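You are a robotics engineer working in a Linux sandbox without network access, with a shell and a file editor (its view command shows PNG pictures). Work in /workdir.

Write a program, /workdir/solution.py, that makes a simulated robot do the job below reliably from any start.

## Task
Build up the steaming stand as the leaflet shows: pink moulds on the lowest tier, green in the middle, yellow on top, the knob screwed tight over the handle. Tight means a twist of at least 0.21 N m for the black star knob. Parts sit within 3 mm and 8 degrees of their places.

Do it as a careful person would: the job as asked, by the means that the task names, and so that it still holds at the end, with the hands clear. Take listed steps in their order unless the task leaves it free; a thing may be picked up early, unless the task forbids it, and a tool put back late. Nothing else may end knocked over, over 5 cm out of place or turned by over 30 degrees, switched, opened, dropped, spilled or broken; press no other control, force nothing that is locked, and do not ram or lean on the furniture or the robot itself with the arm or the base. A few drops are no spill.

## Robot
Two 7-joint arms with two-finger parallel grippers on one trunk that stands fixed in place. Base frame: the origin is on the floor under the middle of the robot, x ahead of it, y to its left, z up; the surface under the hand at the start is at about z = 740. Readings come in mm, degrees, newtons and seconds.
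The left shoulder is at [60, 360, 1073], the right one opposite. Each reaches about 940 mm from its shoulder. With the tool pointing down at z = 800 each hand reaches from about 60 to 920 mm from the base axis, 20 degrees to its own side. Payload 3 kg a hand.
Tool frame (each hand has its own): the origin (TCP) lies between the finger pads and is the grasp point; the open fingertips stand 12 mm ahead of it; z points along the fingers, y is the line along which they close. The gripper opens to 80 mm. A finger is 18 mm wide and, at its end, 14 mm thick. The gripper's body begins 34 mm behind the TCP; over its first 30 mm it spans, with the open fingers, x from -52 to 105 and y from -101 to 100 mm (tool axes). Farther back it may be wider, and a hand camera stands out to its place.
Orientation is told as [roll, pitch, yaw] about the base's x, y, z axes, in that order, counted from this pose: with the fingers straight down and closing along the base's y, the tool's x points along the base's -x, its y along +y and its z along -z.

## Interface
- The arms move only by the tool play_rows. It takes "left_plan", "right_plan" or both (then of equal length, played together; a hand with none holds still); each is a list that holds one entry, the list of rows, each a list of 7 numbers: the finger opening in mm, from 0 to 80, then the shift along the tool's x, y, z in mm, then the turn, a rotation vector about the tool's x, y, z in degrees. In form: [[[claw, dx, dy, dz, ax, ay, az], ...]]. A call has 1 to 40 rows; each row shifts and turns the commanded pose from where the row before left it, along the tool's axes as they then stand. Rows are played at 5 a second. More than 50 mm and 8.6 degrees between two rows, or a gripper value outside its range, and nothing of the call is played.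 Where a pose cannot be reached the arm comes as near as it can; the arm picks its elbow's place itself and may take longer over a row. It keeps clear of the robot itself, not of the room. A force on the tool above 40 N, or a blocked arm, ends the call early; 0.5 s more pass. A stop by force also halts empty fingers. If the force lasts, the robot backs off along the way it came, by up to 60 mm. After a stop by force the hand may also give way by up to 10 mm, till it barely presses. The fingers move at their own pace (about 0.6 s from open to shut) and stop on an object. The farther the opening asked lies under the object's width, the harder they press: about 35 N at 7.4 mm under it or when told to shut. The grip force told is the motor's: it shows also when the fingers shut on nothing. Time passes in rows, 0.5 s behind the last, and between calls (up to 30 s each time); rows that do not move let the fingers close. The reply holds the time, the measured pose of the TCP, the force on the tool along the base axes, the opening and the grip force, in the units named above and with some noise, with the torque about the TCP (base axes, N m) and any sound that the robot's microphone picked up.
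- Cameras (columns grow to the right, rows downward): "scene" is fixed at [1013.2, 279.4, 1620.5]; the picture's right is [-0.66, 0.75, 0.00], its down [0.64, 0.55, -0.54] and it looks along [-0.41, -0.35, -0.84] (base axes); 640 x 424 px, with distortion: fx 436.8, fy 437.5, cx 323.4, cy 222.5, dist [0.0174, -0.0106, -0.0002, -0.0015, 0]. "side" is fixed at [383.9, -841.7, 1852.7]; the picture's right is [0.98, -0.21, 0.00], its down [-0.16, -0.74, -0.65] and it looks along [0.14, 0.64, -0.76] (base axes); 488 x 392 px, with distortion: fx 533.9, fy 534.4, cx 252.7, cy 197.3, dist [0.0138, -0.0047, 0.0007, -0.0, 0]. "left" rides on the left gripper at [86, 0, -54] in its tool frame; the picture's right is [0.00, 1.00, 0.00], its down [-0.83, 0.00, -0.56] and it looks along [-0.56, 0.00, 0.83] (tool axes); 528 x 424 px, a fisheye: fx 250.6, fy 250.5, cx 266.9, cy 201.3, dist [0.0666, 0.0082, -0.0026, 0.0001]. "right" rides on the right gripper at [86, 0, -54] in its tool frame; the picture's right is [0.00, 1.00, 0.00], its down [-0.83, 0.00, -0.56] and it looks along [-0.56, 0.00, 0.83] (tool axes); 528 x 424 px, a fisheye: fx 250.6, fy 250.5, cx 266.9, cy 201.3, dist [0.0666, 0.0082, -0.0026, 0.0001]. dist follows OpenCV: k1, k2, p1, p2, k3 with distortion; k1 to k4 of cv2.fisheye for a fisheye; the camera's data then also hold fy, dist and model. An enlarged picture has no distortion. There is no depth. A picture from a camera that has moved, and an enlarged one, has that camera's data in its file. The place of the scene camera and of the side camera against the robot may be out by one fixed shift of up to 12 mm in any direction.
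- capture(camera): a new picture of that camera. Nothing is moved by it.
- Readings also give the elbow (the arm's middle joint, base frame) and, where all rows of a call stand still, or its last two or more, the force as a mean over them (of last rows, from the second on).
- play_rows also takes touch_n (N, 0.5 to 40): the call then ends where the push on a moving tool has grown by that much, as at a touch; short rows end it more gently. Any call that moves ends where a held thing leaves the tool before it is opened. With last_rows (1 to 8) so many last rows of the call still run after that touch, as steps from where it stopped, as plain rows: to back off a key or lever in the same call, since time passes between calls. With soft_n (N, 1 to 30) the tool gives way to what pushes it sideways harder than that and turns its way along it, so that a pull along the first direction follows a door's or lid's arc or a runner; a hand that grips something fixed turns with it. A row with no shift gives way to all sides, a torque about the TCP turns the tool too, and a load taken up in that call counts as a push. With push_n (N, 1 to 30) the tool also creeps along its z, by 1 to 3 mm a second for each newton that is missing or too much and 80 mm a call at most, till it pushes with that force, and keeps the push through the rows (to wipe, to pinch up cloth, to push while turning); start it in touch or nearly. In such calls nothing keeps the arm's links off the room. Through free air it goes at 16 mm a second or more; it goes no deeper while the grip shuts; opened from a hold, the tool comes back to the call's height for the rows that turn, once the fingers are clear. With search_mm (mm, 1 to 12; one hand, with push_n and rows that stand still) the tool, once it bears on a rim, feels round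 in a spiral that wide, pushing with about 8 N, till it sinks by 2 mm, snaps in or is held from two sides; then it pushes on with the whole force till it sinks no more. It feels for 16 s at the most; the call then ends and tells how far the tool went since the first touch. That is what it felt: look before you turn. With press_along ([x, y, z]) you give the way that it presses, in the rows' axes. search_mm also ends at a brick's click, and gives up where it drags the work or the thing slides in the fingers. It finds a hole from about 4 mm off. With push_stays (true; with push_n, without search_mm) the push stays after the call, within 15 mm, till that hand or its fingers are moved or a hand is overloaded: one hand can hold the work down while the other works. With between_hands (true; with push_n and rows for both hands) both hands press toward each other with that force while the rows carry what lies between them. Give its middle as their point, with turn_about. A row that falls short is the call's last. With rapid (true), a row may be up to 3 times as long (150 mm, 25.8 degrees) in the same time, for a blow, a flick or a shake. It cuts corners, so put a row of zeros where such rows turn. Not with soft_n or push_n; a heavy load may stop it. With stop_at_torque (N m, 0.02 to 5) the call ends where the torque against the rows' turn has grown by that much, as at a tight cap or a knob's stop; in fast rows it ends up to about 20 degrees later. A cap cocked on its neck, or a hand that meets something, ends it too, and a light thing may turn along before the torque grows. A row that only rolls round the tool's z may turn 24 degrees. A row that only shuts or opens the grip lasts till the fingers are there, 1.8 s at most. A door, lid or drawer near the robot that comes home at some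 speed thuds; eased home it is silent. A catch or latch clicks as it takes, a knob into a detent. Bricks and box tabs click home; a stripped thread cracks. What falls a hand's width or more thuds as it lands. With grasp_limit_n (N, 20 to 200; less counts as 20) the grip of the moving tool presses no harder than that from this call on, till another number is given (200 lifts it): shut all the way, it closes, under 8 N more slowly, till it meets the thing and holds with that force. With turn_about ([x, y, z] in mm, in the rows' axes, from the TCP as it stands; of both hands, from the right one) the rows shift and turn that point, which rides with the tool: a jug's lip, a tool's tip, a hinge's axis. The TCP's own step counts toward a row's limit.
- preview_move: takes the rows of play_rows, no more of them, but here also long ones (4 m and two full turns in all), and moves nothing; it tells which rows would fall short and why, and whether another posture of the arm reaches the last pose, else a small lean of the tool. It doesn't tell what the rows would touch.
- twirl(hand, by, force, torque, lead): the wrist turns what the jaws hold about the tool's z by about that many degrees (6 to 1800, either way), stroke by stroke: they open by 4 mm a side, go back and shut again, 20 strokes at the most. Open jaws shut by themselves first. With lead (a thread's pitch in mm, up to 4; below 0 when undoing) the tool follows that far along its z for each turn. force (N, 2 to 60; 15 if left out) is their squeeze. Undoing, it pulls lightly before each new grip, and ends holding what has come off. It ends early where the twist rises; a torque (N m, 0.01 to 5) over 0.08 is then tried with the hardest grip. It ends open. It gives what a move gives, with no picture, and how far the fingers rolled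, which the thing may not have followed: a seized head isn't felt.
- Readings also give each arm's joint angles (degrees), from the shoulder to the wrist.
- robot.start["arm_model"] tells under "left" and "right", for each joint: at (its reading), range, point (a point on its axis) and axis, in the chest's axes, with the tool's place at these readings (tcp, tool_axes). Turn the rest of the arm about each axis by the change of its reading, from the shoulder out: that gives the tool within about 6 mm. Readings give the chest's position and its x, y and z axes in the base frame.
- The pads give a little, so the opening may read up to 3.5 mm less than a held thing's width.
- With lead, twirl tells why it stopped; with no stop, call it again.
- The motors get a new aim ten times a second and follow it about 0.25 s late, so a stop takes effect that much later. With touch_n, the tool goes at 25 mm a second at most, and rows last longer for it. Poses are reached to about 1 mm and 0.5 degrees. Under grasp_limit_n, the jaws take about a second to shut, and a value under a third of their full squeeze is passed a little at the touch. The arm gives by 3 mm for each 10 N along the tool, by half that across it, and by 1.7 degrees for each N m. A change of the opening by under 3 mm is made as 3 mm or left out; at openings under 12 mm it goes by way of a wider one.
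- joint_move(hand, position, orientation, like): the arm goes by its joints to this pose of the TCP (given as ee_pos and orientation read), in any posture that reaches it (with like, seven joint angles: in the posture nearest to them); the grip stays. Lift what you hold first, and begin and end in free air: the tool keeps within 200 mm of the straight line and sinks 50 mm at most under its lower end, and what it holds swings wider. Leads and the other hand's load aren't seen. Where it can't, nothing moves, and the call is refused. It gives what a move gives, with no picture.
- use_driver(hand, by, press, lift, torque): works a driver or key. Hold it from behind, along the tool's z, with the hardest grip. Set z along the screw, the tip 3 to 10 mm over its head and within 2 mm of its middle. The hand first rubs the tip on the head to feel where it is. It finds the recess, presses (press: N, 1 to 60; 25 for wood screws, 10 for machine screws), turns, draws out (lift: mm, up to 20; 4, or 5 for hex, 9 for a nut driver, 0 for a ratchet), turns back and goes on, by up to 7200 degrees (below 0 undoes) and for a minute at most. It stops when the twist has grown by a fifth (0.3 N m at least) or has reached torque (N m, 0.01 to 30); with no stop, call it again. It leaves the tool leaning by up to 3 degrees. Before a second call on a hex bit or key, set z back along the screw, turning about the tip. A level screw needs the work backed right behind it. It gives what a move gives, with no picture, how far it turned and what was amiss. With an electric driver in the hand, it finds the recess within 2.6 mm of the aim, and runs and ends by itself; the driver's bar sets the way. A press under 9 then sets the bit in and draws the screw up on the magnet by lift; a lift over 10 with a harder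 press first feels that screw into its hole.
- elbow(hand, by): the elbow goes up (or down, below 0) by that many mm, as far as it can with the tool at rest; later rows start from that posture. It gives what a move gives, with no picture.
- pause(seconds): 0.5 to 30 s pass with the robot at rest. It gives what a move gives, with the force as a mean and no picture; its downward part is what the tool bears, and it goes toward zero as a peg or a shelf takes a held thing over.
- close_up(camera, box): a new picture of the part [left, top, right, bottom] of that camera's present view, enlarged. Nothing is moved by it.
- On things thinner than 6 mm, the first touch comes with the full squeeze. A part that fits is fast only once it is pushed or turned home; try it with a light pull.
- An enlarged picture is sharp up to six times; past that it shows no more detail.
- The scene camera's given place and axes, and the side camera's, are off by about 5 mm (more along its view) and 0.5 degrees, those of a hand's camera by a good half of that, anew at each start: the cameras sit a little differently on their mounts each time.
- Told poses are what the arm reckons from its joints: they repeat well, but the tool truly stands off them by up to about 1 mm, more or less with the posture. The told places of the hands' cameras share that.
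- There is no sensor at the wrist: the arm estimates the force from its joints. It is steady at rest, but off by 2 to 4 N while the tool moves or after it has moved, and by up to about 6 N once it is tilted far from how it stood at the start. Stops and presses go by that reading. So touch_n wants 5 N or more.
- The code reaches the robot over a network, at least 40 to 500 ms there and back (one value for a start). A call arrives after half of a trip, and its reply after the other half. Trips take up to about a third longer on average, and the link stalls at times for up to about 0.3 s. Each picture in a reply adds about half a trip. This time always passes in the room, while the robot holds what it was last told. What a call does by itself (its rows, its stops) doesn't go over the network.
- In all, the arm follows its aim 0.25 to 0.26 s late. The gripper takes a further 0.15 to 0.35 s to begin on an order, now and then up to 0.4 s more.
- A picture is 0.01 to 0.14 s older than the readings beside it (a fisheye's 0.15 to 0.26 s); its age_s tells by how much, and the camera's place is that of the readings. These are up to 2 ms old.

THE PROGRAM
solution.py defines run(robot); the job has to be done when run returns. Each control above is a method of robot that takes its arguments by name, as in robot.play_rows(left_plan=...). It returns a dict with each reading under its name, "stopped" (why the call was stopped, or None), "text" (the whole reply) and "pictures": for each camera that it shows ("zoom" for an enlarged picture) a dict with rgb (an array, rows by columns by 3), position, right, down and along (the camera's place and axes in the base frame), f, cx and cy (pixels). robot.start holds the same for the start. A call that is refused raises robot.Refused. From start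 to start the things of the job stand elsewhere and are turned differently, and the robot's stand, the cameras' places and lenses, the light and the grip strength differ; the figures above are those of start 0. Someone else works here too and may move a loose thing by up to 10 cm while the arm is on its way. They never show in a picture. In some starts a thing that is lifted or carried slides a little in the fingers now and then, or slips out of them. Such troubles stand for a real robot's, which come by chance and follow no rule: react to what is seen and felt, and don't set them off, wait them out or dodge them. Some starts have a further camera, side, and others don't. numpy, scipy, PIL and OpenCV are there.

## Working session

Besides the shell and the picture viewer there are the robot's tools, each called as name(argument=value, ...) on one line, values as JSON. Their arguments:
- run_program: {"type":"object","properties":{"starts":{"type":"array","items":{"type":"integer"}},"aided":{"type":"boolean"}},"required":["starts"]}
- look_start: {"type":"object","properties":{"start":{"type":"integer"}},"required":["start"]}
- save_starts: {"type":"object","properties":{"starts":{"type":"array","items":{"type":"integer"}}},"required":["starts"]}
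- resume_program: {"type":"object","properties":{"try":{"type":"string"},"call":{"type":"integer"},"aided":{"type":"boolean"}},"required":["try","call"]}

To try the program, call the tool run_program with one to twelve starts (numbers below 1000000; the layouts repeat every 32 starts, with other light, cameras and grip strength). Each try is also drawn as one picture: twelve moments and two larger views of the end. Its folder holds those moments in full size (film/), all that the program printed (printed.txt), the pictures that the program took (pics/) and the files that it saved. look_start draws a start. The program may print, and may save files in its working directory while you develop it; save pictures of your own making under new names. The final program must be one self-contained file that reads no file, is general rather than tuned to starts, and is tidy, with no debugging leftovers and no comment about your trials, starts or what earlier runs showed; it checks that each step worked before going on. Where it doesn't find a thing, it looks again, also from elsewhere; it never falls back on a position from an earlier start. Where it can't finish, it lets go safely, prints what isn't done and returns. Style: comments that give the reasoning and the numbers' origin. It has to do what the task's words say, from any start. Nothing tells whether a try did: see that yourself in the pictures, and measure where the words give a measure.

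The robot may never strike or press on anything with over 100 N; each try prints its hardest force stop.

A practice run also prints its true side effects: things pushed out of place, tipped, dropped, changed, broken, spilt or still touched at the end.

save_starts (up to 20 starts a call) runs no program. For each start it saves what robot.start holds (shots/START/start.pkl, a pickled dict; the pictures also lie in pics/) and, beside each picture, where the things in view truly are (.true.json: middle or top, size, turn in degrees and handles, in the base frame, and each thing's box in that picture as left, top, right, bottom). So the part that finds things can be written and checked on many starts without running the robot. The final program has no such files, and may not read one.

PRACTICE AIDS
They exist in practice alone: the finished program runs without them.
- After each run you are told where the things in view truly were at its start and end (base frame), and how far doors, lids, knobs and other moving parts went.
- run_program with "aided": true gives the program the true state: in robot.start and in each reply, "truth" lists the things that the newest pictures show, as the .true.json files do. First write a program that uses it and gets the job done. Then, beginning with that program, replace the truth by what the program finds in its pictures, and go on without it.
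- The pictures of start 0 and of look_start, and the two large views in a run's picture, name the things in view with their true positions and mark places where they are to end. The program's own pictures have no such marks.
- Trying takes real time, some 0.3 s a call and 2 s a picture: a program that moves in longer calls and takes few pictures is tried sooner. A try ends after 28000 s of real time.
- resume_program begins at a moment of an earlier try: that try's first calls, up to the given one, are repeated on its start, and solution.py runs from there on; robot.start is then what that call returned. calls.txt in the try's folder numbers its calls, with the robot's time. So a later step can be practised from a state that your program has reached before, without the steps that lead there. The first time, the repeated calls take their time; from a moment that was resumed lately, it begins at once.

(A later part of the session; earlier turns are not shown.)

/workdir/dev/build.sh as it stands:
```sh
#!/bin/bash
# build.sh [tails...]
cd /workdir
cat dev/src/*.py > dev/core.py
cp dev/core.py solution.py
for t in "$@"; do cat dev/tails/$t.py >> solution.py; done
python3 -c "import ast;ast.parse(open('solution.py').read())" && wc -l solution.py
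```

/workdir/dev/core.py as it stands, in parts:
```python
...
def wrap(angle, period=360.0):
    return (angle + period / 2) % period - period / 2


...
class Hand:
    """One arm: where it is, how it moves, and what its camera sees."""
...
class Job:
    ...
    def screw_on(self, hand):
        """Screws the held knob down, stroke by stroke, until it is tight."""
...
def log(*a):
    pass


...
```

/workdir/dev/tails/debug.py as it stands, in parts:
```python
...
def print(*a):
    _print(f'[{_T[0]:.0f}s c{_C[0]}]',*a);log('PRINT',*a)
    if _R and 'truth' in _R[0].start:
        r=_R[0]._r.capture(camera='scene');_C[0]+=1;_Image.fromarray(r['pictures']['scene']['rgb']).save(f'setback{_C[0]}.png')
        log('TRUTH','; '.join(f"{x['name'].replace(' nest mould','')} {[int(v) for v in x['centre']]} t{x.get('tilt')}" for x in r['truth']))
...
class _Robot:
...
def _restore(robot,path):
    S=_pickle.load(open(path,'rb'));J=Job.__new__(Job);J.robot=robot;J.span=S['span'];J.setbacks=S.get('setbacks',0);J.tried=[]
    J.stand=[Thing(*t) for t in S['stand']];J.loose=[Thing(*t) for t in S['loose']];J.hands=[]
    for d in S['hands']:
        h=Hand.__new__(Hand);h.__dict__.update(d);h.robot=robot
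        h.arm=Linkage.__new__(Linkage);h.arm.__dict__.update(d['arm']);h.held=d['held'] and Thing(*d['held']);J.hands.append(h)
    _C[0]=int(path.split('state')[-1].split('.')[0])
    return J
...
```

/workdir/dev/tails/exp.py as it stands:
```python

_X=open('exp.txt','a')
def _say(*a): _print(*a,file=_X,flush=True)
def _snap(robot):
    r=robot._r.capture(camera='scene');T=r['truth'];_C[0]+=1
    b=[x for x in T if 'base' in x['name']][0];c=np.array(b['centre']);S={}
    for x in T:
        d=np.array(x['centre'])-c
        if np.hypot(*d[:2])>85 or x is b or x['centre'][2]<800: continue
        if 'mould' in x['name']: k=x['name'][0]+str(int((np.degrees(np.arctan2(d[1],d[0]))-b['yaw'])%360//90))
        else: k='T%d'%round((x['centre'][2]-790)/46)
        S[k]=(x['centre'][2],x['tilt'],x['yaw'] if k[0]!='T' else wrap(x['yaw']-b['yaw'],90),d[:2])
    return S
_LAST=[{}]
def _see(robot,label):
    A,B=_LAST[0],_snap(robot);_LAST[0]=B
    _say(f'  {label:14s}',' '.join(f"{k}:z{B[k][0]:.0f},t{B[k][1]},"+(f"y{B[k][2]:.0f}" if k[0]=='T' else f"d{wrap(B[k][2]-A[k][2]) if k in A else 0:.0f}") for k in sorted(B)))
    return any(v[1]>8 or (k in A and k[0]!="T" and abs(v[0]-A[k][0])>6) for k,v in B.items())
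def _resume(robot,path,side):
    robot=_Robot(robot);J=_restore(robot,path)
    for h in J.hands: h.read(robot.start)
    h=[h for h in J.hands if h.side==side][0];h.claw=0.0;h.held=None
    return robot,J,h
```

```bash
cd /workdir/dev; cat fake.py
```

```text
"""Kinematic dry run of the whole job with vision stubbed."""
import sys;sys.path.insert(0,'/workdir/dev')
import core,time,pickle,traceback
from util import *
class R:
    class Refused(Exception): pass
def dry(s,seed=0,verbose=False,jitter=0):
    rng=np.random.default_rng(1000*seed+s)
    r=R();r.start=pickle.load(open(f'/workdir/shots/{s}/start.pkl','rb'))
    J=Job(r);W=truth(s)
    J.stand=[t for t in W if t.kind=='post']+[t for t in W if t.kind=='tier' and t.at[2]>745]
    J.loose=[t for t in W if t not in J.stand]
    def free(t,at): return clearance(np.array([[at]]),np.abs(t.moved(np.zeros(3)).cylinders()[:,:2]).max()*1.42+t.cylinders()[:,2].max() if t.kind!='post' else 88,np.vstack([o.cylinders() for o in J.others(t,*(J.stand if t.kind=='post' else []))]))[0]
    for (kind,col),n in J.missing().items():
        for _ in range(n):
            t=Thing(kind,np.zeros(3),turn(z=rng.uniform(0,360)),col)
            while True:
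                at=np.r_[rng.uniform(360,800 if kind=='knob' else 870),rng.uniform(-410,150),TABLE]
                if free(t,at)>25: break
            t.at=at;J.loose.append(t)
    if jitter:
        for t in [J.stand[0]]+list(rng.choice(J.loose,3,replace=False)):
            for _ in range(30):
                a=rng.uniform(0,7);at=t.at+rng.uniform(30,100)*np.r_[np.cos(a),np.sin(a),0]
                if free(t,at)>10 and at[0]<885 and -430<at[1]<200:
                    if t.kind=='post': J.follow(t,t.moved(at,turn(z=rng.uniform(-15,15))@t.axes))
                    else: t.at=at
                    break
    rows=np.vstack([t.at for t in J.others()]);J.span=rows[:,1].min(),rows[:,1].max(),rows[:,0].max()
    S=dict(gap=99,slack=99,rows=0,ev=[],where='')
    def move(self,*goals,step=45.,**o):
        for g in goals:
            ch=g-self.pose;n=int(np.ceil(max(np.linalg.norm(ch[:3])/20,np.hypot(*ch[3:])/8,0.1)));S['rows']+=n/2+1
            P=np.linspace(self.pose,g,n+1)[1:]
            post,sl=self.arm.follow(self.joints,P[None]);self.joints=post[0,-1]
            obs=np.vstack([t.cylinders() for t in J.others(S.get('target'))])
            gap=self.gaps(P,post[0],hand_skin(self.claw if self.claw else self.width),obs).min()
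            if gap<S['gap']: S['gap']=gap;S['where']=S.get('step')+(f' {sys._getframe(1).f_code.co_name}/{sys._getframe(2).f_code.co_name}/{sys._getframe(3).f_code.co_name} {self.side} {np.round(P[0])} {np.round(g)}' if gap<0.5 else '')
            if verbose and sl[0]<4 and S.setdefault('n',0)<4: S['n']+=1;print('   slack',round(sl[0],1) if np.isfinite(sl[0]) else sl[0],S.get('step'),[sys._getframe(k).f_code.co_name for k in (1,2,3)],self.side,np.round(self.pose),np.round(g),np.round(post[0,0]),np.round(self.joints))
            S['slack']=min(S['slack'],sl[0])
            self.pose=g.copy();self.axes=tool_axes(g)
        if self.claw: self.width=self.claw
    def grip(self,o):
        self.claw=float(o);self.width=o or GRASPS[S['target'].kind].width-1.3
    Hand.move=move;Hand.grip=grip;Hand.look=lambda self,p=None:None
    core.find_near=lambda v,g,*a:g.moved(g.at+np.r_[rng.normal(0,0.8,2),0])
    def ffit(v,things,spread,others=(),bearing=0,play=0): return Fit(things,1,1)
    core.fit=ffit
    def held(self,h,v=None):
        p=h.carried();h.hold(p.moved(p.at+[rng.normal(0,.5),rng.normal(0,.5),-abs(rng.normal(0,1))*(v is not None or p.kind!='mould')],turn(*(tool_axes(h.pose)[:,1]*rng.normal(0,0.6)))@p.axes))
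    Job.see_held=held;Job.survey=lambda *a:None;Job.find_stand=lambda *a:None
    Job.see_stand=Job.search_stand=lambda *a,**k:True;core.seated=lambda *a:True
    if not hasattr(Job,'_pick'): Job._pick=Job.pick
    def pick(self,h,t,g):
        S['target']=t;S['step']=t.name;S['ev'].append(f'{t.name[0]}{h.side[0].upper()}{np.degrees(np.arctan2(g.axes[0,2],-g.axes[2,2])):.0f}')
        Job._pick(self,h,t,g);S['target']=None
    Job.pick=pick
    def screw(self,h):
        pose=self.line_up(h);h.move(pose);self.stand.append(self.release(h))
    Job.screw_on=screw
    core.print=lambda *a:S['ev'].append('['+str(a[0])[9:]+']')
    t=time.time()
    Job.take_stock=lambda *a:None
    e=J.build();J.leave();res='FAIL '+str(e) if e else 'ok'
    print(s,res,f"gap {S['gap']:.1f} ({S['where']}) slack {S['slack']:.0f} rows {S['rows']:.0f} cpu {time.time()-t:.0f}",' '.join(S['ev']) if verbose or res!='ok' else [e for e in S['ev'] if e[0]=='['] or '',len(S['ev']),flush=True)
    return J
if __name__=='__main__':
    a=sys.argv[1:];seed=int(a[0]);S=[int(x) for x in a[1:]]
    for s in S: dry(s,seed,len(S)<5,seed>0)
```

```bash
cd /workdir/dev; sed -i 's/core.seated=lambda \*a:True/core.seated=lambda *a,**k:True;core.sweep=lambda v,t,*a:t/' fake.py; timeout 200 python3 fake.py 0 1 9 2>&1 | tail -5 | cut -c1-300
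```

```text
   slack -2.6 tier ['free_hands', 'build', 'dry'] left [848.   2. 778. 300.  53.] [848.   2. 995. 300.  53.] [ -2.  82.  46.  59.   5.  15. 109.] [ -6.  59.  44.  71.   7.  21. 122.]
   slack -0.4 tier ['travel', 'go', 'approach'] left [848.   2. 995. 300.  53.] [531. -21. 914. 270.  53.] [ -9.  57.  47.  77.   8.  19. 119.] [-38.  55.  71. 132.   6.   6.  98.]
1 ok gap 1.2 (handle) slack -3 rows 969 cpu 21 pL35 pR25 pR35 pL53 tR50 gR35 gR35 gR35 gL45 tL50 [the left arm finds no way with the tier.] tL53 [the left arm finds no way to the post with the tier.] tR53 yR35 yR35 yR25 yL35 hR35 kR0 20
9 ok gap 1.1 (handle) slack 7 rows 906 cpu 15 pR35 pL35 pL35 pL53 tR50 gL35 gL35 gR35 gR45 tL50 yR35 yR35 yL25 yL35 hL35 kR0 16
```

run_program(starts=[1,5,8,9], aided=true)

```text
start 1: the program ran to its end; ended at 967 s after 427 calls; force stops 0; side effects: none; picture: runs/040_start1/film.png
truly, at the start (base frame, mm): steaming stand base middle [666.0, -139.0, 837.0], turned -91.0 degrees; pink nest mould middle [471.0, -121.0, 753.0], turned -141.0 degrees; pink nest mould middle [855.0, -400.0, 753.0], turned -82.0 degrees; pink nest mould middle [723.0, 124.0, 753.0], turned 93.0 degrees; pink nest mould middle [372.0, -253.0, 753.0], turned 63.0 degrees; steaming tier middle [851.0, 0.0, 763.0], turned -90.0 degrees; green nest mould middle [649.0, 101.0, 753.0], turned -91.0 degrees; green nest mould middle [615.0, -411.0, 753.0], turned -5.0 degrees; green nest mould middle [708.0, -276.0, 753.0], turned 51.0 degrees; green nest mould middle [731.0, 15.0, 753.0], turned 111.0 degrees; steaming tier middle [851.0, -260.0, 763.0], turned -90.0 degrees; yellow nest mould middle [544.0, -5.0, 753.0], turned -78.0 degrees; yellow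 nest mould middle [557.0, -285.0, 753.0], turned 63.0 degrees; yellow nest mould middle [748.0, -414.0, 753.0], turned -89.0 degrees; yellow nest mould middle [632.0, -5.0, 753.0], turned 95.0 degrees; wooden lifting handle middle [449.0, 4.0, 747.0], turned -73.0 degrees
truly, at the end (base frame, mm): steaming stand base middle [666.0, -139.0, 837.0], turned -91.0 degrees; pink nest mould middle [706.0, -180.0, 775.0], turned -91.0 degrees; pink nest mould middle [626.0, -179.0, 775.0], turned -53.0 degrees; pink nest mould middle [708.0, -100.0, 775.0], turned -56.0 degrees; pink nest mould middle [628.0, -98.0, 775.0], turned -137.0 degrees; steaming tier middle [666.0, -139.0, 837.0], turned -92.0 degrees; green nest mould middle [624.0, -181.0, 827.0], turned 45.0 degrees; green nest mould middle [705.0, -181.0, 821.0], turned 161.0 degrees; green nest mould middle [689.0, -86.0, 830.0], turned 178.0 degrees; green nest mould middle [622.0, -101.0, 828.0], turned 111.0 degrees; steaming tier middle [837.0, -208.0, 763.0], turned -91.0 degrees; yellow nest mould middle [544.0, -5.0, 753.0], turned -78.0 degrees; yellow nest mould middle [557.0, -285.0, 753.0], turned 63.0 degrees; yellow nest mould middle [748.0, -414.0, 753.0], turned -89.0 degrees; yellow nest mould middle [632.0, -5.0, 753.0], turned 95.0 degrees; wooden lifting handle middle [449.0, 4.0, 747.0], turned -73.0 degrees
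[208s c104] Setback: the tier is no longer where it was seen.
[411s c200] Setback: the stand is no longer where it was seen.
[499s c237] Setback: the stand cannot be found.
[589s c272] Setback: the stand cannot be found.
[682s c308] Setback: the stand cannot be found.
[774s c345] Setback: the stand cannot be found.
[869s c386] Setback: the stand cannot be found.
[960s c422] Setback: the stand cannot be found.
[967s c426] Not done, because the stand cannot be found. Still to go on: 1 x tier, 1 x green mould, 4 x yellow mould, 1 x handle, 1 x knob.

start 5: the program ran to its end; ended at 991 s after 518 calls; force stops 0; side effects: none; picture: runs/040_start5/film.png
truly, at the start (base frame, mm): steaming stand base middle [699.0, 31.0, 837.0], turned -79.0 degrees; pink nest mould middle [611.0, 165.0, 753.0], turned -90.0 degrees; pink nest mould middle [801.0, -243.0, 753.0], turned -30.0 degrees; pink nest mould middle [781.0, 255.0, 753.0], turned 44.0 degrees; pink nest mould middle [481.0, -22.0, 753.0], turned 25.0 degrees; steaming tier middle [901.0, 150.0, 763.0], turned -90.0 degrees; green nest mould middle [679.0, 256.0, 753.0], turned -68.0 degrees; green nest mould middle [549.0, -228.0, 753.0], turned 89.0 degrees; green nest mould middle [781.0, -125.0, 753.0], turned 44.0 degrees; green nest mould middle [781.0, 165.0, 753.0], turned 111.0 degrees; steaming tier middle [901.0, -110.0, 763.0], turned -90.0 degrees; yellow nest mould middle [452.0, 212.0, 753.0], turned 29.0 degrees; yellow nest mould middle [682.0, -120.0, 753.0], turned -9.0 degrees; yellow nest mould middle [931.0, -250.0, 753.0], turned -61.0 degrees; yellow nest mould middle [696.0, 165.0, 753.0], turned 111.0 degrees; wooden lifting handle middle [514.0, 59.0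, 747.0], turned -172.0 degrees
truly, at the end (base frame, mm): steaming stand base middle [700.0, 32.0, 837.0], turned -86.0 degrees; pink nest mould middle [656.0, 69.0, 775.0], turned -168.0 degrees; pink nest mould middle [742.0, -5.0, 775.0], turned -105.0 degrees; pink nest mould middle [736.0, 74.0, 775.0], turned -165.0 degrees; pink nest mould middle [662.0, -11.0, 775.0], turned -63.0 degrees; steaming tier middle [700.0, 32.0, 837.0], turned -85.0 degrees; green nest mould middle [743.0, -4.0, 821.0], turned -23.0 degrees; green nest mould middle [736.0, 76.0, 821.0], turned -3.0 degrees; green nest mould middle [652.0, 67.0, 827.0], turned -92.0 degrees; green nest mould middle [663.0, -11.0, 821.0], turned -90.0 degrees; steaming tier middle [699.0, 32.0, 883.0], turned 3.0 degrees; yellow nest mould middle [741.0, -6.0, 867.0], turned 149.0 degrees; yellow nest mould middle [661.0, -11.0, 867.0], turned -74.0 degrees; yellow nest mould middle [657.0, 70.0, 867.0], turned -80.0 degrees; yellow nest mould middle [737.0, 75.0, 867.0], turned 140.0 degrees; wooden lifting handle middle [699.0, 32.0, 913.0], turned -176.0 degrees
[166s c89] Setback: the fingers shut to 0 mm, not on the pink mould.
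[826s c436] Setback: a yellow mould does not sit in its ring.
[902s c475] Setback: a yellow mould does not sit in its ring.
[991s c517] Done: all parts are on the stand, and the knob is tight.

start 8: the program ran to its end; ended at 1602 s after 606 calls; force stops 0; side effects: none; picture: runs/040_start8/film.png
truly, at the start (base frame, mm): steaming stand base middle [723.0, -23.0, 837.0], turned -88.0 degrees; pink nest mould middle [449.0, 7.0, 753.0], turned 127.0 degrees; pink nest mould middle [727.0, -288.0, 753.0], turned -44.0 degrees; pink nest mould middle [556.0, 199.0, 753.0], turned 147.0 degrees; pink nest mould middle [606.0, -146.0, 753.0], turned 94.0 degrees; steaming tier middle [901.0, 100.0, 763.0], turned -90.0 degrees; green nest mould middle [464.0, 108.0, 753.0], turned -119.0 degrees; green nest mould middle [499.0, -161.0, 753.0], turned 111.0 degrees; green nest mould middle [700.0, -170.0, 753.0], turned 57.0 degrees; green nest mould middle [781.0, 115.0, 753.0], turned 111.0 degrees; steaming tier middle [897.0, -118.0, 763.0], turned -92.0 degrees; yellow nest mould middle [693.0, 202.0, 753.0], turned -28.0 degrees; yellow nest mould middle [868.0, -280.0, 753.0], turned 99.0 degrees; yellow nest mould middle [552.0, -286.0, 753.0], turned -104.0 degrees; yellow nest mould middle [606.0, 103.0, 753.0], turned 110.0 degrees; wooden lifting handle middle [579.0, -40.0, 747.0], turned -104.0 degrees
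truly, at the end (base frame, mm): steaming stand base middle [724.0, -28.0, 837.0], turned -99.0 degrees; pink nest mould middle [692.0, 17.0, 775.0], turned -66.0 degrees; pink nest mould middle [679.0, -61.0, 775.0], turned 85.0 degrees; pink nest mould middle [758.0, -74.0, 775.0], turned -124.0 degrees; pink nest mould middle [771.0, 5.0, 775.0], turned -17.0 degrees; steaming tier middle [725.0, -28.0, 837.0], turned 79.0 degrees; green nest mould middle [760.0, -74.0, 827.0], turned 144.0 degrees; green nest mould middle [777.0, 6.0, 828.0], turned 127.0 degrees; green nest mould middle [681.0, -59.0, 827.0], turned 22.0 degrees; green nest mould middle [695.0, 14.0, 827.0], turned 119.0 degrees; steaming tier middle [724.0, -28.0, 883.0], turned 171.0 degrees; yellow nest mould middle [678.0, -62.0, 867.0], turned 120.0 degrees; yellow nest mould middle [691.0, 18.0, 867.0], turned 103.0 degrees; yellow nest mould middle [765.0, -96.0, 876.0], turned 55.0 degrees; yellow nest mould middle [769.0, 8.0, 872.0], turned 123.0 degrees; wooden lifting handle middle [725.0, -28.0, 913.0], turned 81.0 degrees
[976s c412] Setback: the stand is no longer where it was seen.
[1118s c453] Setback: the stand cannot be found.
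[1257s c496] Setback: the stand cannot be found.
[1288s c508] Setback: a yellow mould does not sit in its ring.
[1427s c551] Setback: the stand cannot be found.
[1568s c594] Setback: the stand cannot be found.
[1589s c602] Setback: the right arm finds no way with the yellow mould.
[1601s c605] Not done, because the right arm finds no way with the yellow mould. Still to go on: 1 x yellow mould.

start 9: the program ran to its end; ended at 1190 s after 654 calls; force stops 0; side effects: none; picture: runs/040_start9/film.png
truly, at the start (base frame, mm): steaming stand base middle [712.0, -16.0, 837.0], turned -83.0 degrees; pink nest mould middle [447.0, -6.0, 753.0], turned 105.0 degrees; pink nest mould middle [693.0, -187.0, 753.0], turned -60.0 degrees; pink nest mould middle [868.0, 252.0, 753.0], turned -86.0 degrees; pink nest mould middle [466.0, -123.0, 753.0], turned -179.0 degrees; steaming tier middle [902.0, 100.0, 763.0], turned -91.0 degrees; green nest mould middle [703.0, 226.0, 753.0], turned -64.0 degrees; green nest mould middle [636.0, -296.0, 753.0], turned -140.0 degrees; green nest mould middle [722.0, -283.0, 753.0], turned 82.0 degrees; green nest mould middle [772.0, 116.0, 753.0], turned 108.0 degrees; steaming tier middle [888.0, -130.0, 763.0], turned -82.0 degrees; yellow nest mould middle [644.0, 133.0, 753.0], turned 156.0 degrees; yellow nest mould middle [476.0, -241.0, 753.0], turned -11.0 degrees; yellow nest mould middle [857.0, -282.0, 753.0], turned -115.0 degrees; yellow nest mould middle [441.0, 122.0, 753.0], turned -109.0 degrees; wooden lifting handle middle [563.0, -38.0, 747.0], turned 43.0 degrees
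truly, at the end (base frame, mm): steaming stand base middle [713.0, -15.0, 837.0], turned -85.0 degrees; pink nest mould middle [757.0, -52.0, 775.0], turned 94.0 degrees; pink nest mould middle [670.0, 21.0, 775.0], turned 58.0 degrees; pink nest mould middle [749.0, 28.0, 775.0], turned 143.0 degrees; pink nest mould middle [677.0, -58.0, 775.0], turned 98.0 degrees; steaming tier middle [713.0, -16.0, 837.0], turned 7.0 degrees; green nest mould middle [758.0, -50.0, 821.0], turned 150.0 degrees; green nest mould middle [668.0, 19.0, 821.0], turned 139.0 degrees; green nest mould middle [678.0, -60.0, 821.0], turned 54.0 degrees; green nest mould middle [744.0, 31.0, 827.0], turned 119.0 degrees; steaming tier middle [713.0, -15.0, 883.0], turned -177.0 degrees; yellow nest mould middle [677.0, -55.0, 872.0], turned -25.0 degrees; yellow nest mould middle [671.0, 22.0, 867.0], turned 142.0 degrees; yellow nest mould middle [756.0, -52.0, 867.0], turned 30.0 degrees; yellow nest mould middle [751.0, 28.0, 867.0], turned -56.0 degrees; wooden lifting handle middle [713.0, -15.0, 913.0], turned 5.0 degrees
[400s c199] Setback: the stand is no longer where it was seen.
[444s c228] Setback: the stand is no longer where it was seen.
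[492s c261] Setback: a green mould does not sit in its ring.
[557s c298] Setback: a green mould does not sit in its ring.
[601s c319] Setback: the green mould is no longer where it was seen.
[1048s c576] Setback: a yellow mould does not sit in its ring.
[1112s c613] Setback: a yellow mould does not sit in its ring.
[1190s c653] Done: all parts are on the stand, and the knob is tight.
```

```bash
cd /workdir; cat > dev/ev.sh <<'E'
#!/bin/bash
# ev.sh RUNDIR : the steps on the loose tiers with what the truth showed
grep -E "WATCH|mould end|^== (adv|sli|ins|rel|scr)|PRINT|SOUND|^left|^slid|^twist" $1/log.txt | awk '/slide_on/{f=1} f' | sed 's/base \[[^]]*\] [-0-9.]*//; s/tier:/T/g; s/WATCH//; s/ t=.*//' | grep -vE "BAD.*[gy][0-3]:dz(9|10|11|12) t[012] dyaw0" | grep -v "== adv" | awk '{k=$0; sub(/c[0-9]+/,"",k); gsub(/ dyaw0/,"",k)} k!=p {print} {p=k}' | cut -c1-170
E
chmod +x dev/ev.sh; for s in 1 5; do echo "=== $s"; dev/ev.sh runs/040_start$s | head -52; done
```

```text
=== 1
== slide_on c123
    c125  
left 0 2.85
slid [0.   0.6  0.14]
    c133  Tz837 t0 y0
mould end [ 0.59  0.06 -0.53]
    c150  Tz837 t2 y0
mould end [ 0.05  0.11 -0.37]
    c167  Tz837 t0 y0
mould end [ 0.24 -0.25  0.24]
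    c184  Tz837 t0 y0
mould end [ 0.89  0.3  -0.66]
    c200 BAD  Tz837 t0 y-1 | g3:dz6 t21 dyaw-3 | g0:dz0 t0 dyaw-3 | g1:dz9 t0 dyaw7 | g2:dz7 t43 dyaw10
PRINT Setback: the stand is no longer where it was seen.
PRINT Setback: the stand cannot be found.
PRINT Not done, because the stand cannot be found. Still to go on: 1 x tier, 1 x green mould, 4 x yellow mould, 1 x handle, 1 x knob.
=== 5
== slide_on c128
    c130  
left 0 3.95
slid [-0.41  0.2  -0.25]
    c138  Tz837 t0 y0
mould end [-0.17  0.5  -0.64]
    c155  Tz837 t1 y0
mould end [-0.42 -0.2   2.12]
    c172  Tz837 t0 y0 | g1:dz0 t0 dyaw-4
    c175  Tz837 t0 y0
mould end [-0.1  -0.29 -0.53]
    c190  Tz837 t0 y-1 | g1:dz0 t0 dyaw20 | g3:dz0 t0 dyaw26
    c192  Tz837 t0 y-1
mould end [ 0.15 -0.27 -0.19]
    c206  Tz837 t0 y-1
== inspect c206
    c208  Tz837 t0 y-1
== slide_on c216
    c219  Tz837 t0 y-1
left 0 2.72
slid [-0.18 -0.22 -0.29]
    c227  Tz837 t0 y-1 | Tz883 t0 y0
mould end [ 0.23  0.17 -0.5 ]
    c244  Tz837 t0 y-1 | Tz883 t2 y1
mould end [-0.34  0.02 -0.84]
    c261  Tz837 t0 y-1 | Tz883 t0 y1
mould end [ 0.11 -0.   -0.25]
    c278  Tz837 t0 y-1 | Tz883 t0 y1
mould end [-0.08 -0.05 -0.32]
    c294  Tz837 t0 y-1 | Tz883 t0 y1
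== inspect c294
    c296  Tz837 t0 y-1 | Tz883 t0 y1
== slide_on c304
    c306  Tz837 t0 y-1 | Tz883 t0 y1
left 0 2.8
slid [ 0.05 -0.07 -0.6 ]
    c314  Tz837 t0 y-1 | Tz883 t0 y1 | handle:z913 t0 y4
== inspect c314
    c316  Tz837 t0 y-1 | Tz883 t0 y1 | handle:z913 t0 y4
== screw_on c325
    c327  Tz837 t0 y-1 | Tz883 t0 y1 | handle:z913 t0 y4
left 0 7.68
twist 0.44 -0.13
    c434 BAD  Tz837 t0 y2 | g0:dz0 t0 dyaw-9 | g1:dz0 t0 dyaw11 | g2:dz6 t29 dyaw11 | g3:dz0 t0 dyaw20 | Tz883 t0 y-1 | y0:dz0 t0 dyaw7 | y3:dz5 t21 dyaw7 | y2:dz0 t0 dya
== inspect c434
    c436 BAD  Tz837 t0 y2 | g2:dz6 t29 dyaw0 | Tz883 t0 y-1 | y3:dz5 t21 dyaw0 | handle:z913 t0 y0
PRINT Setback: a yellow mould does not sit in its ring.
    c440 BAD  Tz837 t0 y2 | g2:dz6 t29 dyaw0 | Tz883 t0 y-1 | y3:dz5 t21 dyaw0 | handle:z913 t0 y0
== relay c443
    c446 BAD  Tz837 t0 y2 | g2:dz6 t29 dyaw0 | Tz883 t0 y-1 | y3:dz5 t21 dyaw0 | handle:z913 t0 y0
    c465 BAD  Tz837 t0 y2 | g2:dz6 t29 dyaw0 | Tz883 t0 y-1 | y3:dz5 t21 dyaw0 | y2:dz10 t2 dyaw10 | handle:z913 t0 y0
mould end [-0.14  0.12  0.31]
```

```bash
cd /workdir; for s in 8 9; do echo "=== $s"; dev/ev.sh runs/040_start$s | head -64; done
```

```text
=== 8
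== slide_on c117
    c119  
left 0 2.91
slid [ 0.39 -0.08  0.52]
    c127  Tz837 t0 y0
mould end [-0.05 -0.13 -1.14]
    c143  Tz837 t2 y0
mould end [ 0.19 -1.16 -1.  ]
    c160  Tz837 t0 y-1
mould end [-0.4   0.35 -1.6 ]
    c176  Tz837 t0 y-1
mould end [ 0.36 -0.09 -0.58]
    c193  Tz837 t0 y-1
== inspect c193
    c195  Tz837 t0 y-1
== slide_on c203
    c205  Tz837 t0 y-1
left 0 3.34
slid [ 0.55  0.15 -0.06]
    c213  Tz837 t0 y-1 | Tz883 t0 y0
mould end [0.05 0.2  0.01]
    c229  Tz837 t0 y-1 | Tz883 t1 y0
mould end [-0.14  0.04 -0.51]
    c245  Tz837 t0 y-1 | Tz883 t0 y0
mould end [-0.14  0.25 -1.67]
    c262  Tz837 t0 y-1 | Tz883 t0 y-1
mould end [ 0.09  0.04 -1.05]
    c279  Tz837 t0 y-1 | Tz883 t0 y-1
== inspect c279
    c281  Tz837 t0 y-1 | Tz883 t0 y-1
== slide_on c289
    c291  Tz837 t0 y-1 | Tz883 t0 y-1
left 0 3.02
slid [ 0.1  -0.25 -1.18]
    c299  Tz837 t0 y-1 | Tz883 t0 y-1 | handle:z913 t0 y0
== inspect c299
    c301  Tz837 t0 y-1 | Tz883 t0 y-1 | handle:z913 t0 y0
== screw_on c309
    c311  Tz837 t0 y-1 | Tz883 t0 y-1 | handle:z913 t0 y0
left 0 7.7
twist 0.3 0.02
    c410 BAD  Tz837 t0 y-2 | g0:dz6 t21 dyaw-6 | g1:dz7 t38 dyaw-23 | g3:dz6 t17 dyaw17 | g2:dz6 t28 dyaw-1 | Tz883 t0 y0 | y3:dz0 t0 dyaw9 | y2:dz0 t0 dyaw15 | y0:dz9 t0
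== inspect c410
PRINT Setback: the stand is no longer where it was seen.
PRINT Setback: the stand cannot be found.
== inspect c504
PRINT Setback: a yellow mould does not sit in its ring.
PRINT Setback: the stand cannot be found.
== relay c602
PRINT Setback: the right arm finds no way with the yellow mould.
PRINT Not done, because the right arm finds no way with the yellow mould. Still to go on: 1 x yellow mould.
=== 9
== slide_on c120
    c122  
left 0 3.15
slid [ 0.3  -0.7   0.15]
    c130  Tz837 t0 y-1
mould end [-0.19  0.35 -0.62]
    c147  Tz837 t1 y-1
mould end [ 0.29  0.2  -0.83]
    c164  Tz837 t0 y-1
mould end [ 0.25 -0.05 -0.54]
    c182  Tz837 t0 y-1
mould end [ 0.3   0.67 -0.8 ]
    c199 BAD  Tz837 t0 y3 | g0:dz10 t70 dyaw1 | g2:dz6 t21 dyaw34 | g3:dz0 t0 dyaw21 | g1:dz6 t18 dyaw-20
PRINT Setback: the stand is no longer where it was seen.
    c203 BAD  Tz837 t0 y3 | g0:dz10 t70 dyaw0 | g2:dz6 t21 dyaw0 | g1:dz6 t18 dyaw0
== relay c207
    c209 BAD  Tz837 t0 y3 | g0:dz10 t70 dyaw0 | g2:dz6 t21 dyaw0 | g1:dz6 t18 dyaw0
    c220 BAD  Tz837 t0 y4 | g0:dz10 t69 dyaw-4 | g1:dz6 t16 dyaw-1
    c226 BAD  Tz837 t0 y4 | g0:dz10 t69 dyaw0 | g1:dz6 t16 dyaw0
    c228 BAD  Tz837 t0 y4 | g0:dz10 t69 dyaw0 | g2:dz10 t0 dyaw9 | g1:dz6 t16 dyaw0
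PRINT Setback: the stand is no longer where it was seen.
    c231 BAD  Tz837 t0 y4 | g0:dz10 t69 dyaw0 | g1:dz6 t16 dyaw0
    c251 BAD  Tz837 t0 y4 | g0:dz10 t69 dyaw0 | g2:dz10 t0 dyaw9 | g1:dz6 t16 dyaw0
mould end [ 0.52  0.4  -0.07]
    c259 BAD  Tz837 t0 y4 | g0:dz10 t69 dyaw0 | g1:dz6 t16 dyaw0
== inspect c259
    c261 BAD  Tz837 t0 y4 | g0:dz10 t69 dyaw0 | g1:dz6 t16 dyaw0
PRINT Setback: a green mould does not sit in its ring.
    c265 BAD  Tz837 t0 y4 | g0:dz10 t69 dyaw0 | g1:dz6 t16 dyaw0
== relay c268
    c271 BAD  Tz837 t0 y4 | g0:dz10 t69 dyaw0 | g1:dz6 t16 dyaw0
    c282 BAD  Tz837 t0 y4 | g0:dz10 t68 dyaw0
    c290 BAD  Tz837 t0 y4 | g0:dz10 t68 dyaw0 | g1:dz11 t0 dyaw3
mould end [ 0.26 -0.6  -0.28]
    c296 BAD  Tz837 t0 y4 | g0:dz10 t68 dyaw0
== inspect c296
    c298 BAD  Tz837 t0 y4 | g0:dz10 t68 dyaw0
PRINT Setback: a green mould does not sit in its ring.
    c303 BAD  Tz837 t0 y4 | g0:dz10 t68 dyaw0
== relay c306
    c308 BAD  Tz837 t0 y4 | g0:dz10 t68 dyaw0
    c319  Tz837 t0 y4 | g3:dz0 t0 dyaw9 | g1:dz0 t0 dyaw-5
PRINT Setback: the green mould is no longer where it was seen.
    c323  Tz837 t0 y4
    c340 BAD  Tz837 t0 y4 | g0:dz11 t0 dyaw154
mould end [ 0.23  0.49 -0.19]
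    c348  Tz837 t0 y6 | g1:dz0 t0 dyaw6
== inspect c348
    c350  Tz837 t0 y6
== slide_on c358
    c361  Tz837 t0 y6
left 0 2.77
slid [ 0.06 -0.37  0.27]
    c369  Tz837 t0 y6 | Tz883 t0 y-1
mould end [ 0.42 -0.29 -0.39]
    c385  Tz837 t0 y6 | Tz883 t0 y-1
mould end [-0.12  0.   -0.9 ]
    c401  Tz837 t0 y6 | Tz883 t0 y-1
mould end [ 0.66 -0.14 -0.53]
    c418  Tz837 t0 y6 | Tz883 t0 y-1
mould end [ 0.32 -0.95 -0.47]
    c434  Tz837 t0 y6 | Tz883 t0 y0
== inspect c434
    c436  Tz837 t0 y6 | Tz883 t0 y0
```

```bash
cd /workdir/dev/mj; cat > scan2.py <<'E'
import mujoco,numpy as np,sys
from scipy.spatial.transform import Rotation as R
def walls(kind,z0):
    g=''
    for k in range(4):
        c,s=np.cos(k*np.pi/2),np.sin(k*np.pi/2)
        if kind=='cyl': return f'<geom type="cylinder" size="0.011 0.023" pos="0 0 {z0+.023}"/>'
        if kind=='mesh': g+=f'<geom type="mesh" mesh="h" pos="0 0 {z0}" euler="0 0 {90*k}"/>'
        else:
            w={'short':.0056,'long':.0106,'mixed':(.0056,.0106)[k%2],'mid':.008}[kind]
            g+=f'<geom type="box" size="0.0025 {w} 0.023" pos="{0.0081*c} {0.0081*s} {z0+.023}" euler="0 0 {90*k}"/>'
    return g
P=[(5.6,-5.6),(5.6,5.6)]+[(11*np.cos(t),11*np.sin(t)) for t in np.linspace(-np.pi/4,np.pi/4,5)]
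H=' '.join(f'{x/1e3} {y/1e3} {z}' for x,y in P for z in (0,0.046))
rng=np.random.default_rng(0)
for lo,up in (('short','short'),('long','long'),('mixed','mixed'),('mid','mid'),('cyl','mid'),('cyl','mesh'),('mesh','mesh')):
    m=mujoco.MjModel.from_xml_string(f'<mujoco><asset><mesh name="h" vertex="{H}"/></asset><worldbody><geom type="box" size="0.005 0.005 0.0835" pos="0 0 0.0215"/>{walls(lo,-.046)}<body><freejoint/>{walls(up,0)}</body></worldbody></mujoco>')
    d=mujoco.MjData(m);out=[]
    for yaw in (0.001,0.01,0.1,0.5,1,2,4):
        bad=0;worst=0;N=6000;who=set()
        ang=rng.uniform(0,2*np.pi,N);t=10**rng.uniform(-4,0,N)
        Q=(R.from_rotvec(np.c_[t*np.cos(ang),t*np.sin(ang),0*t],degrees=True)*R.from_euler('z',(yaw*rng.uniform(.5,1.5,N))[:,None],degrees=True)).as_quat()
        play=max(.00062-.005*np.radians(yaw),0)
        for i in range(N):
            d.qpos[:2]=np.clip(rng.uniform(-2,2,2),-1,1)*play;d.qpos[2]=-10**rng.uniform(-6,-3.7);d.qpos[3:]=np.roll(Q[i],1)
            mujoco.mj_kinematics(m,d);mujoco.mj_collision(m,d)
            if d.ncon and -d.contact.dist.min()>0.0015: bad+=1;worst=max(worst,-d.contact.dist.min());who.add(int(d.contact.geom[d.contact.dist.argmin()].min()==0))
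        out.append(f'{yaw}:{bad}/{worst*1e3:.0f}{list(who) or ""}')
    print(lo,up,*out,flush=True)
E
timeout 500 python3 scan2.py; cd /workdir; for s in 9 8 5 27; do grep -E "WATCH" runs/032_start$s/log.txt | tail -1 | cut -c1-260; done
```

```text
short short 0.001:0/0 0.01:0/0 0.1:0/0 0.5:0/0 1:0/0 2:0/0 4:0/0
long long 0.001:0/0 0.01:0/0 0.1:0/0 0.5:0/0 1:0/0 2:0/0 4:0/0
mixed mixed 0.001:0/0 0.01:0/0 0.1:0/0 0.5:0/0 1:0/0 2:0/0 4:0/0
mid mid 0.001:0/0 0.01:0/0 0.1:0/0 0.5:0/0 1:0/0 2:0/0 4:0/0
cyl mid 0.001:0/0 0.01:0/0 0.1:0/0 0.5:0/0 1:0/0 2:0/0 4:0/0
cyl mesh 0.001:0/0 0.01:0/0 0.1:0/0 0.5:0/0 1:0/0 2:0/0 4:2/5[0]
mesh mesh 0.001:0/0 0.01:0/0 0.1:0/0 0.5:0/0 1:0/0 2:0/0 4:0/0
   WATCH c621 BAD base [712. -15.] -86.0 tier:z837 t0 y-4 | g0:dz6 t22 dyaw0 | g3:dz5 t16 dyaw0 | g1:dz6 t25 dyaw0 | tier:z883 t0 y-1 | handle:z913 t0 y0
   WATCH c890 BAD base [723. -23.] -88.0 tier:z883 t0 y-5 | g3:dz9 t180 dyaw0 | tier:z837 t0 y-3 | y2:dz6 t23 dyaw0 | y3:dz5 t13 dyaw0 | y1:dz7 t40 dyaw0
   WATCH c461 BAD base [699.  31.] -79.0 tier:z837 t0 y0 | tier:z883 t0 y-7 | y3:dz11 t82 dyaw0
   WATCH c466 base [734. -42.] -84.0 tier:z837 t0 y6 | tier:z883 t0 y-3 | handle:z913 t0 y0
```

View /workdir/start0/pics/000_scene.png

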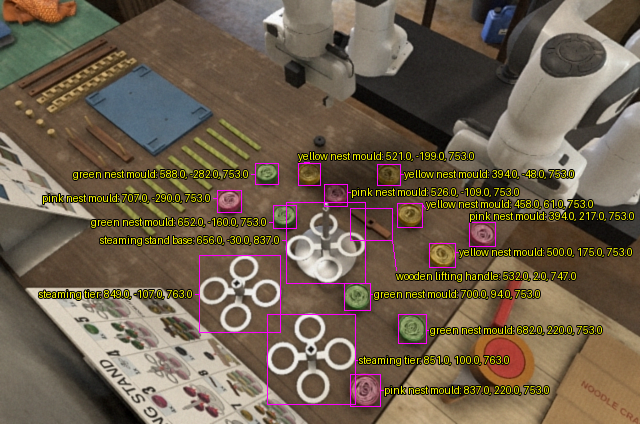

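```bash
cd /workdir/dev/mj; cat > scan3.py <<'E'
import mujoco,numpy as np,sys
from scipy.spatial.transform import Rotation as R
def wedges(N,off):
    a='';
    for k in range(N):
        P=[]
        for t in (np.radians(off)+2*np.pi*np.array([k,k+1])/N):
            c,s=np.cos(t),np.sin(t);r=5.6/max(abs(c),abs(s));P+=[(r*c,r*s),(11*c,11*s)]
        a+=f'<mesh name="w{k}" vertex="'+' '.join(f'{x/1e3} {y/1e3} {z}' for x,y in P for z in (0,0.046))+'"/>'
    return a
rng=np.random.default_rng(0)
for N,off,lo in ((4,45,'w'),(8,0,'w'),(16,0,'w'),(8,0,'cyl'),(16,0,'cyl')):
    g=lambda z:''.join(f'<geom type="mesh" mesh="w{k}" pos="0 0 {z}"/>' for k in range(N))
    low=g(-.046) if lo=='w' else '<geom type="cylinder" size="0.011 0.023" pos="0 0 -0.023"/>'
    m=mujoco.MjModel.from_xml_string(f'<mujoco><asset>{wedges(N,off)}</asset><worldbody><geom type="box" size="0.005 0.005 0.0835" pos="0 0 0.0215"/>{low}<body><freejoint/>{g(0)}</body></worldbody></mujoco>')
    d=mujoco.MjData(m);out=[]
    for yaw in (0.01,0.1,0.5,1,2,4):
        bad=0;worst=0;n=20000 if N<10 else 8000;who=set()
        ang=rng.uniform(0,2*np.pi,n);t=10**rng.uniform(-4,0,n)
        Q=(R.from_rotvec(np.c_[t*np.cos(ang),t*np.sin(ang),0*t],degrees=True)*R.from_euler('z',(yaw*rng.uniform(.5,1.5,n))[:,None],degrees=True)).as_quat()
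        play=max(.00062-.005*np.radians(yaw),0);XY=np.clip(rng.uniform(-2,2,(n,2)),-1,1)*play;Z=-10**rng.uniform(-6,-3.7,n)
        for i in range(n):
            d.qpos[:2]=XY[i];d.qpos[2]=Z[i];d.qpos[3:]=Q[i][[3,0,1,2]]
            mujoco.mj_kinematics(m,d);mujoco.mj_collision(m,d)
            if d.ncon and -d.contact.dist.min()>0.0015: bad+=1;worst=max(worst,-d.contact.dist.min());who.add(int(d.contact.geom[d.contact.dist.argmin()].min()==0))
        out.append(f'{yaw}:{bad}/{worst*1e3:.0f}{list(who) or ""}')
    print(N,lo,*out,flush=True)
E
timeout 400 python3 scan3.py
```

```text
4 w 0.01:0/0 0.1:0/0 0.5:0/0 1:0/0 2:0/0 4:0/0
8 w 0.01:0/0 0.1:0/0 0.5:0/0 1:0/0 2:0/0 4:0/0
16 w 0.01:0/0 0.1:0/0 0.5:0/0 1:0/0 2:0/0 4:0/0
8 cyl 0.01:0/0 0.1:0/0 0.5:0/0 1:0/0 2:0/0 4:0/0
16 cyl 0.01:2/5[0] 0.1:1/5[0] 0.5:1/5[0] 1:1/5[0] 2:3/5[0] 4:6/6[0]
```

```bash
cd /workdir; sed -n '/^== screw_on/,/^== inspect/p' runs/040_start8/log.txt | grep -v "^fit" | cut -c1-215 | sed 's/J \[.*//' | awk 'NR<22 || NR>92' | head -60; ls runs/040_start8 | grep state3; grep -E "^(30[0-9]|31[0-5]) " runs/040_start8/calls.txt
```

```text
== screw_on c309 t=758 left
  play c310 left 19  -> [751.2   37.   967.46 241.7   -0.1 ] w 29.0 F [-0.3 -0.6 -1.1] 
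   WATCH c311 base [723. -23.] -88.0 tier:z837 t0 y-1 | tier:z883 t0 y-1 | handle:z913 t0 y0
   WATCH c312 base [723. -23.] -88.0 tier:z837 t0 y-1 | tier:z883 t0 y-1 | handle:z913 t0 y0
  play c313 left 8  -> [722.3  -23.7  959.36 242.3   -0.4 ] w 29.0 F [1.2 0.4 0.4] 
  play c314 left 5 {'touch_n': 7.0} -> [722.   -23.4  946.76 242.3   -0.4 ] w 29.0 F [1.  1.5 1.9] 
left 0 7.7
   CALL play_rows {'stop_at_torque': 0.3, 'push_n': 15, 'push_stays': True} | None | left joints allow a turn about the tool's z of: [50.0, -300.0]
  play c315 left 15 {'stop_at_torque': 0.3, 'push_n': 15, 'push_stays': True} -> [723.3  -23.   945.36 -17.3    0.6 ] w 29.0 F [ 0.3  5.2 12.9] 
  play c316 left 6 {'push_n': 1} -> [723.3  -23.   945.36 -17.2    0.6 ] w 29.0 F [1.9 3.  1.7] 
  play c317 left 1  -> [721.7  -24.1  944.36 -17.2    0.2 ] w 46.1 F [2.  0.4 0.6] 
  play c318 left 1  -> [721.7  -24.   944.46 -17.2    0.2 ] w 46.1 F [2.1 0.3 0.6] 
  play c319 left 11  -> [721.8  -23.5  945.26 208.1   -0.3 ] w 46.1 F [0.7 0.7 0.6] 
  play c320 left 5  -> [722.   -23.1  945.16 207.6   -0.3 ] w 46.1 F [1.1 0.5 0.6] 
  play c321 left 1  -> [722.   -23.2  945.16 207.6   -0.3 ] w 29.0 F [1.4 0.3 0.6] 
  play c322 left 1  -> [722.   -23.2  945.16 207.6   -0.3 ] w 29.0 F [1.3 0.3 0.7] 
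   CALL play_rows {'stop_at_torque': 0.3, 'push_n': 15, 'push_stays': True} | None | left joints allow a turn about the tool's z of: [50.0, -300.0]
  play c323 left 14 {'stop_at_torque': 0.3, 'push_n': 15, 'push_stays': True} -> [724.4  -23.   943.76 -20.5    0.8 ] w 29.0 F [-0.2  4.  15.8] 
  play c324 left 6 {'push_n': 1} -> [724.2  -22.9  943.86 -20.4    0.5 ] w 29.0 F [1.7 3.9 1.3] 
  play c325 left 1  -> [722.3  -24.1  943.86 -20.5    0.5 ] w 46.1 F [0.  1.8 0.3] 
  play c326 left 1  -> [722.3  -24.1  943.76 -20.4    0.5 ] w 46.1 F [0.  1.8 0.3] 
  play c390 left 1 {'push_n': 15, 'push_stays': True} -> [723.1  -25.4  939.06  80.41  -0.4 ] w 29.0 F [-1.6  1.9 13.5] 
  play c391 left 1 {'push_n': 15, 'push_stays': True} -> [723.4  -25.5  938.96  78.81  -0.3 ] w 29.0 F [-1.3  3.3 15.9] 
  play c392 left 1 {'push_n': 15, 'push_stays': True} -> [723.9  -25.5  938.56  76.71  -0.3 ] w 29.0 F [-1.2  0.1 14.5] 
  play c393 left 1 {'push_n': 15, 'push_stays': True} -> [724.2  -25.5  938.56  74.6   -0.2 ] w 29.0 F [ 3.8 -0.3 13.1] 
  play c394 left 1 {'push_n': 15, 'push_stays': True} -> [724.3  -25.5  938.46  72.9   -0.2 ] w 29.0 F [-0.8  0.6 15.2] 
  play c395 left 1 {'push_n': 15, 'push_stays': True} -> [724.4  -25.6  938.46  70.9   -0.1 ] w 29.0 F [ 0.7  0.4 14.8] 
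  play c396 left 1 {'push_n': 15, 'push_stays': True} -> [724.8  -25.5  938.66  69.1   -0.1 ] w 29.0 F [-0.9  0.5 16.9] 
  play c397 left 6 {'push_n': 1} -> [724.1  -25.5  938.56  68.3    0.  ] w 29.0 F [ 2.3 -1.7  1. ] 
  play c398 left 1  -> [723.8  -25.5  938.36  67.9    0.1 ] w 46.1 F [ 0.1  0.  -0.1] 
  play c399 left 1  -> [723.8  -25.5  938.26  67.9    0.1 ] w 46.1 F [ 0.2 -0.1  0. ] 
  play c400 left 1  -> [723.3  -25.6  938.66  84.4   -0.1 ] w 46.1 F [ 1.6 -0.2  0.2] 
  play c401 left 1  -> [723.4  -25.2  938.56  81.8   -0.1 ] w 46.1 F [1.3 0.5 0.6] 
  play c402 left 1  -> [723.3  -25.5  938.66  80.1   -0.1 ] w 46.1 F [ 0.5 -0.9 -0.3] 
  play c403 left 1  -> [723.3  -25.5  938.66  78.1   -0.1 ] w 46.1 F [ 1.2  0.3 -1.1] 
  play c404 left 1  -> [723.3  -25.5  938.66  76.2   -0.1 ] w 46.1 F [ 1.   0.2 -0.7] 
  play c405 left 1  -> [723.3  -25.5  938.66  73.9   -0.1 ] w 46.1 F [ 1.7  0.2 -0.1] 
  play c406 left 1  -> [723.2  -25.7  938.76  72.    -0.1 ] w 46.1 F [1.  0.2 0.4] 
  play c407 left 1  -> [723.4  -25.5  938.76  69.99   0.3 ] w 46.1 F [1.6 0.1 0.4] 
  play c408 left 1  -> [723.3  -25.6  938.56  68.     0.2 ] w 46.1 F [ 0.8 -0.7  0.6] 
twist 0.3 0.02
  play c409 left 5  -> [723.5  -25.3  978.56  68.     0.1 ] w 46.1 F [0.8 0.8 0. ] 
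   NEWPLACE c410 t=972 steaming stand base [724. -28. 837.] tilt 0 nearest old 5.1
   WATCH c410 BAD base [724. -28.] -99.0 tier:z837 t0 y-2 | g0:dz6 t21 dyaw-6 | g1:dz7 t38 dyaw-23 | g3:dz6 t17 dyaw17 | g2:dz6 t28 dyaw-1 | tier:z883 t0 y0 | y3:dz0 t0 dyaw9 | y2:dz0 t0 dyaw15 | y0:dz9 t0 dyaw4 | y
on 0.96 [ 1.54 -5.7  -0.31] 0.28 -23.35
== inspect c410 t=972
state303.pkl
state309.pkl
state39.pkl
300 740.1 s play_rows
301 740.6 s close_up
302 744.3 s play_rows
303 744.8 s close_up
304 748.8 s play_rows
305 749.2 s close_up
306 751.6 s play_rows
307 754.9 s play_rows
308 757.0 s play_rows
309 758.1 s play_rows
310 763.2 s play_rows
311 763.7 s close_up
312 764.9 s close_up
313 767.8 s play_rows
314 769.8 s play_rows
315 774.5 s play_rows
```

```bash
cd /workdir/dev; cat >> tails/exp.py <<'E'
def _news(robot,label):
    """Reports only what has changed; returns the largest turn of a mould."""
    A,B=_LAST[0],_snap(robot);_LAST[0]=B
    d={k:abs(wrap(B[k][2]-A[k][2])) if k in A else 0 for k in B}
    ch=[k for k in sorted(B) if k not in A or d[k]>(1.5 if k[0]!='T' else 0.5) or abs(B[k][0]-A[k][0])>1.5 or abs(B[k][1]-A[k][1])>1.5]
    if ch: _say(f'  {label:14s}',' '.join(f"{k}:z{B[k][0]:.0f},t{B[k][1]},"+(f"y{B[k][2]:.0f}" if k[0]=='T' else f"d{wrap(B[k][2]-A[k][2]) if k in A else 0:.0f}") for k in ch))
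    return max(d.values())
E
cat > tails/t7.py <<'E'

def run(robot):
    robot=_Robot(robot);J=_restore(robot,'/workdir/runs/040_start8/state309.pkl')
    h=[h for h in J.hands if h.held][0]
    p0=Hand.play;n=[0]
    def p(self,rows,**o):
        r=p0(self,rows,**o);n[0]+=1
        if len(rows)>1 or 'push_n' in o: _news(robot,f"{n[0]} rows{len(rows)} {o.get('push_n','')} {'stop' if r else ''} z{self.pose[2]:.1f} yaw{self.pose[3]:.0f} w{self.width:.0f}")
        return r
    Hand.play=p
    J.screw_on(h)
E
./build.sh debug exp t7
```

```text
1689 solution.py
```

resume_program(try="040_start8", call=309, aided=true)

```text
start 8: the program ran to its end; ended at 1118 s after 245 calls; force stops 0; side effects: none; picture: runs/041_start8/film.png
truly, at the start (base frame, mm): steaming stand base middle [723.0, -23.0, 837.0], turned -88.0 degrees; pink nest mould middle [449.0, 7.0, 753.0], turned 127.0 degrees; pink nest mould middle [727.0, -288.0, 753.0], turned -44.0 degrees; pink nest mould middle [556.0, 199.0, 753.0], turned 147.0 degrees; pink nest mould middle [606.0, -146.0, 753.0], turned 94.0 degrees; steaming tier middle [901.0, 100.0, 763.0], turned -90.0 degrees; green nest mould middle [464.0, 108.0, 753.0], turned -119.0 degrees; green nest mould middle [499.0, -161.0, 753.0], turned 111.0 degrees; green nest mould middle [700.0, -170.0, 753.0], turned 57.0 degrees; green nest mould middle [781.0, 115.0, 753.0], turned 111.0 degrees; steaming tier middle [897.0, -118.0, 763.0], turned -92.0 degrees; yellow nest mould middle [693.0, 202.0, 753.0], turned -28.0 degrees; yellow nest mould middle [868.0, -280.0, 753.0], turned 99.0 degrees; yellow nest mould middle [552.0, -286.0, 753.0], turned -104.0 degrees; yellow nest mould middle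 [606.0, 103.0, 753.0], turned 110.0 degrees; wooden lifting handle middle [579.0, -40.0, 747.0], turned -104.0 degrees
truly, at the end (base frame, mm): steaming stand base middle [725.0, -25.0, 837.0], turned -99.0 degrees; pink nest mould middle [693.0, 20.0, 775.0], turned -65.0 degrees; pink nest mould middle [679.0, -58.0, 775.0], turned 85.0 degrees; pink nest mould middle [758.0, -72.0, 775.0], turned -123.0 degrees; pink nest mould middle [771.0, 7.0, 775.0], turned -17.0 degrees; steaming tier middle [725.0, -25.0, 837.0], turned 77.0 degrees; green nest mould middle [757.0, -75.0, 826.0], turned 108.0 degrees; green nest mould middle [772.0, 1.0, 827.0], turned 175.0 degrees; green nest mould middle [677.0, -52.0, 826.0], turned 19.0 degrees; green nest mould middle [695.0, 22.0, 821.0], turned 120.0 degrees; steaming tier middle [725.0, -25.0, 883.0], turned 176.0 degrees; yellow nest mould middle [682.0, -63.0, 867.0], turned 124.0 degrees; yellow nest mould middle [684.0, 18.0, 872.0], turned 97.0 degrees; yellow nest mould middle [744.0, -75.0, 876.0], turned 51.0 degrees; yellow nest mould middle [768.0, 12.0, 867.0], turned 117.0 degrees; wooden lifting handle middle [725.0, -25.0, 913.0], turned 83.0 degrees
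```

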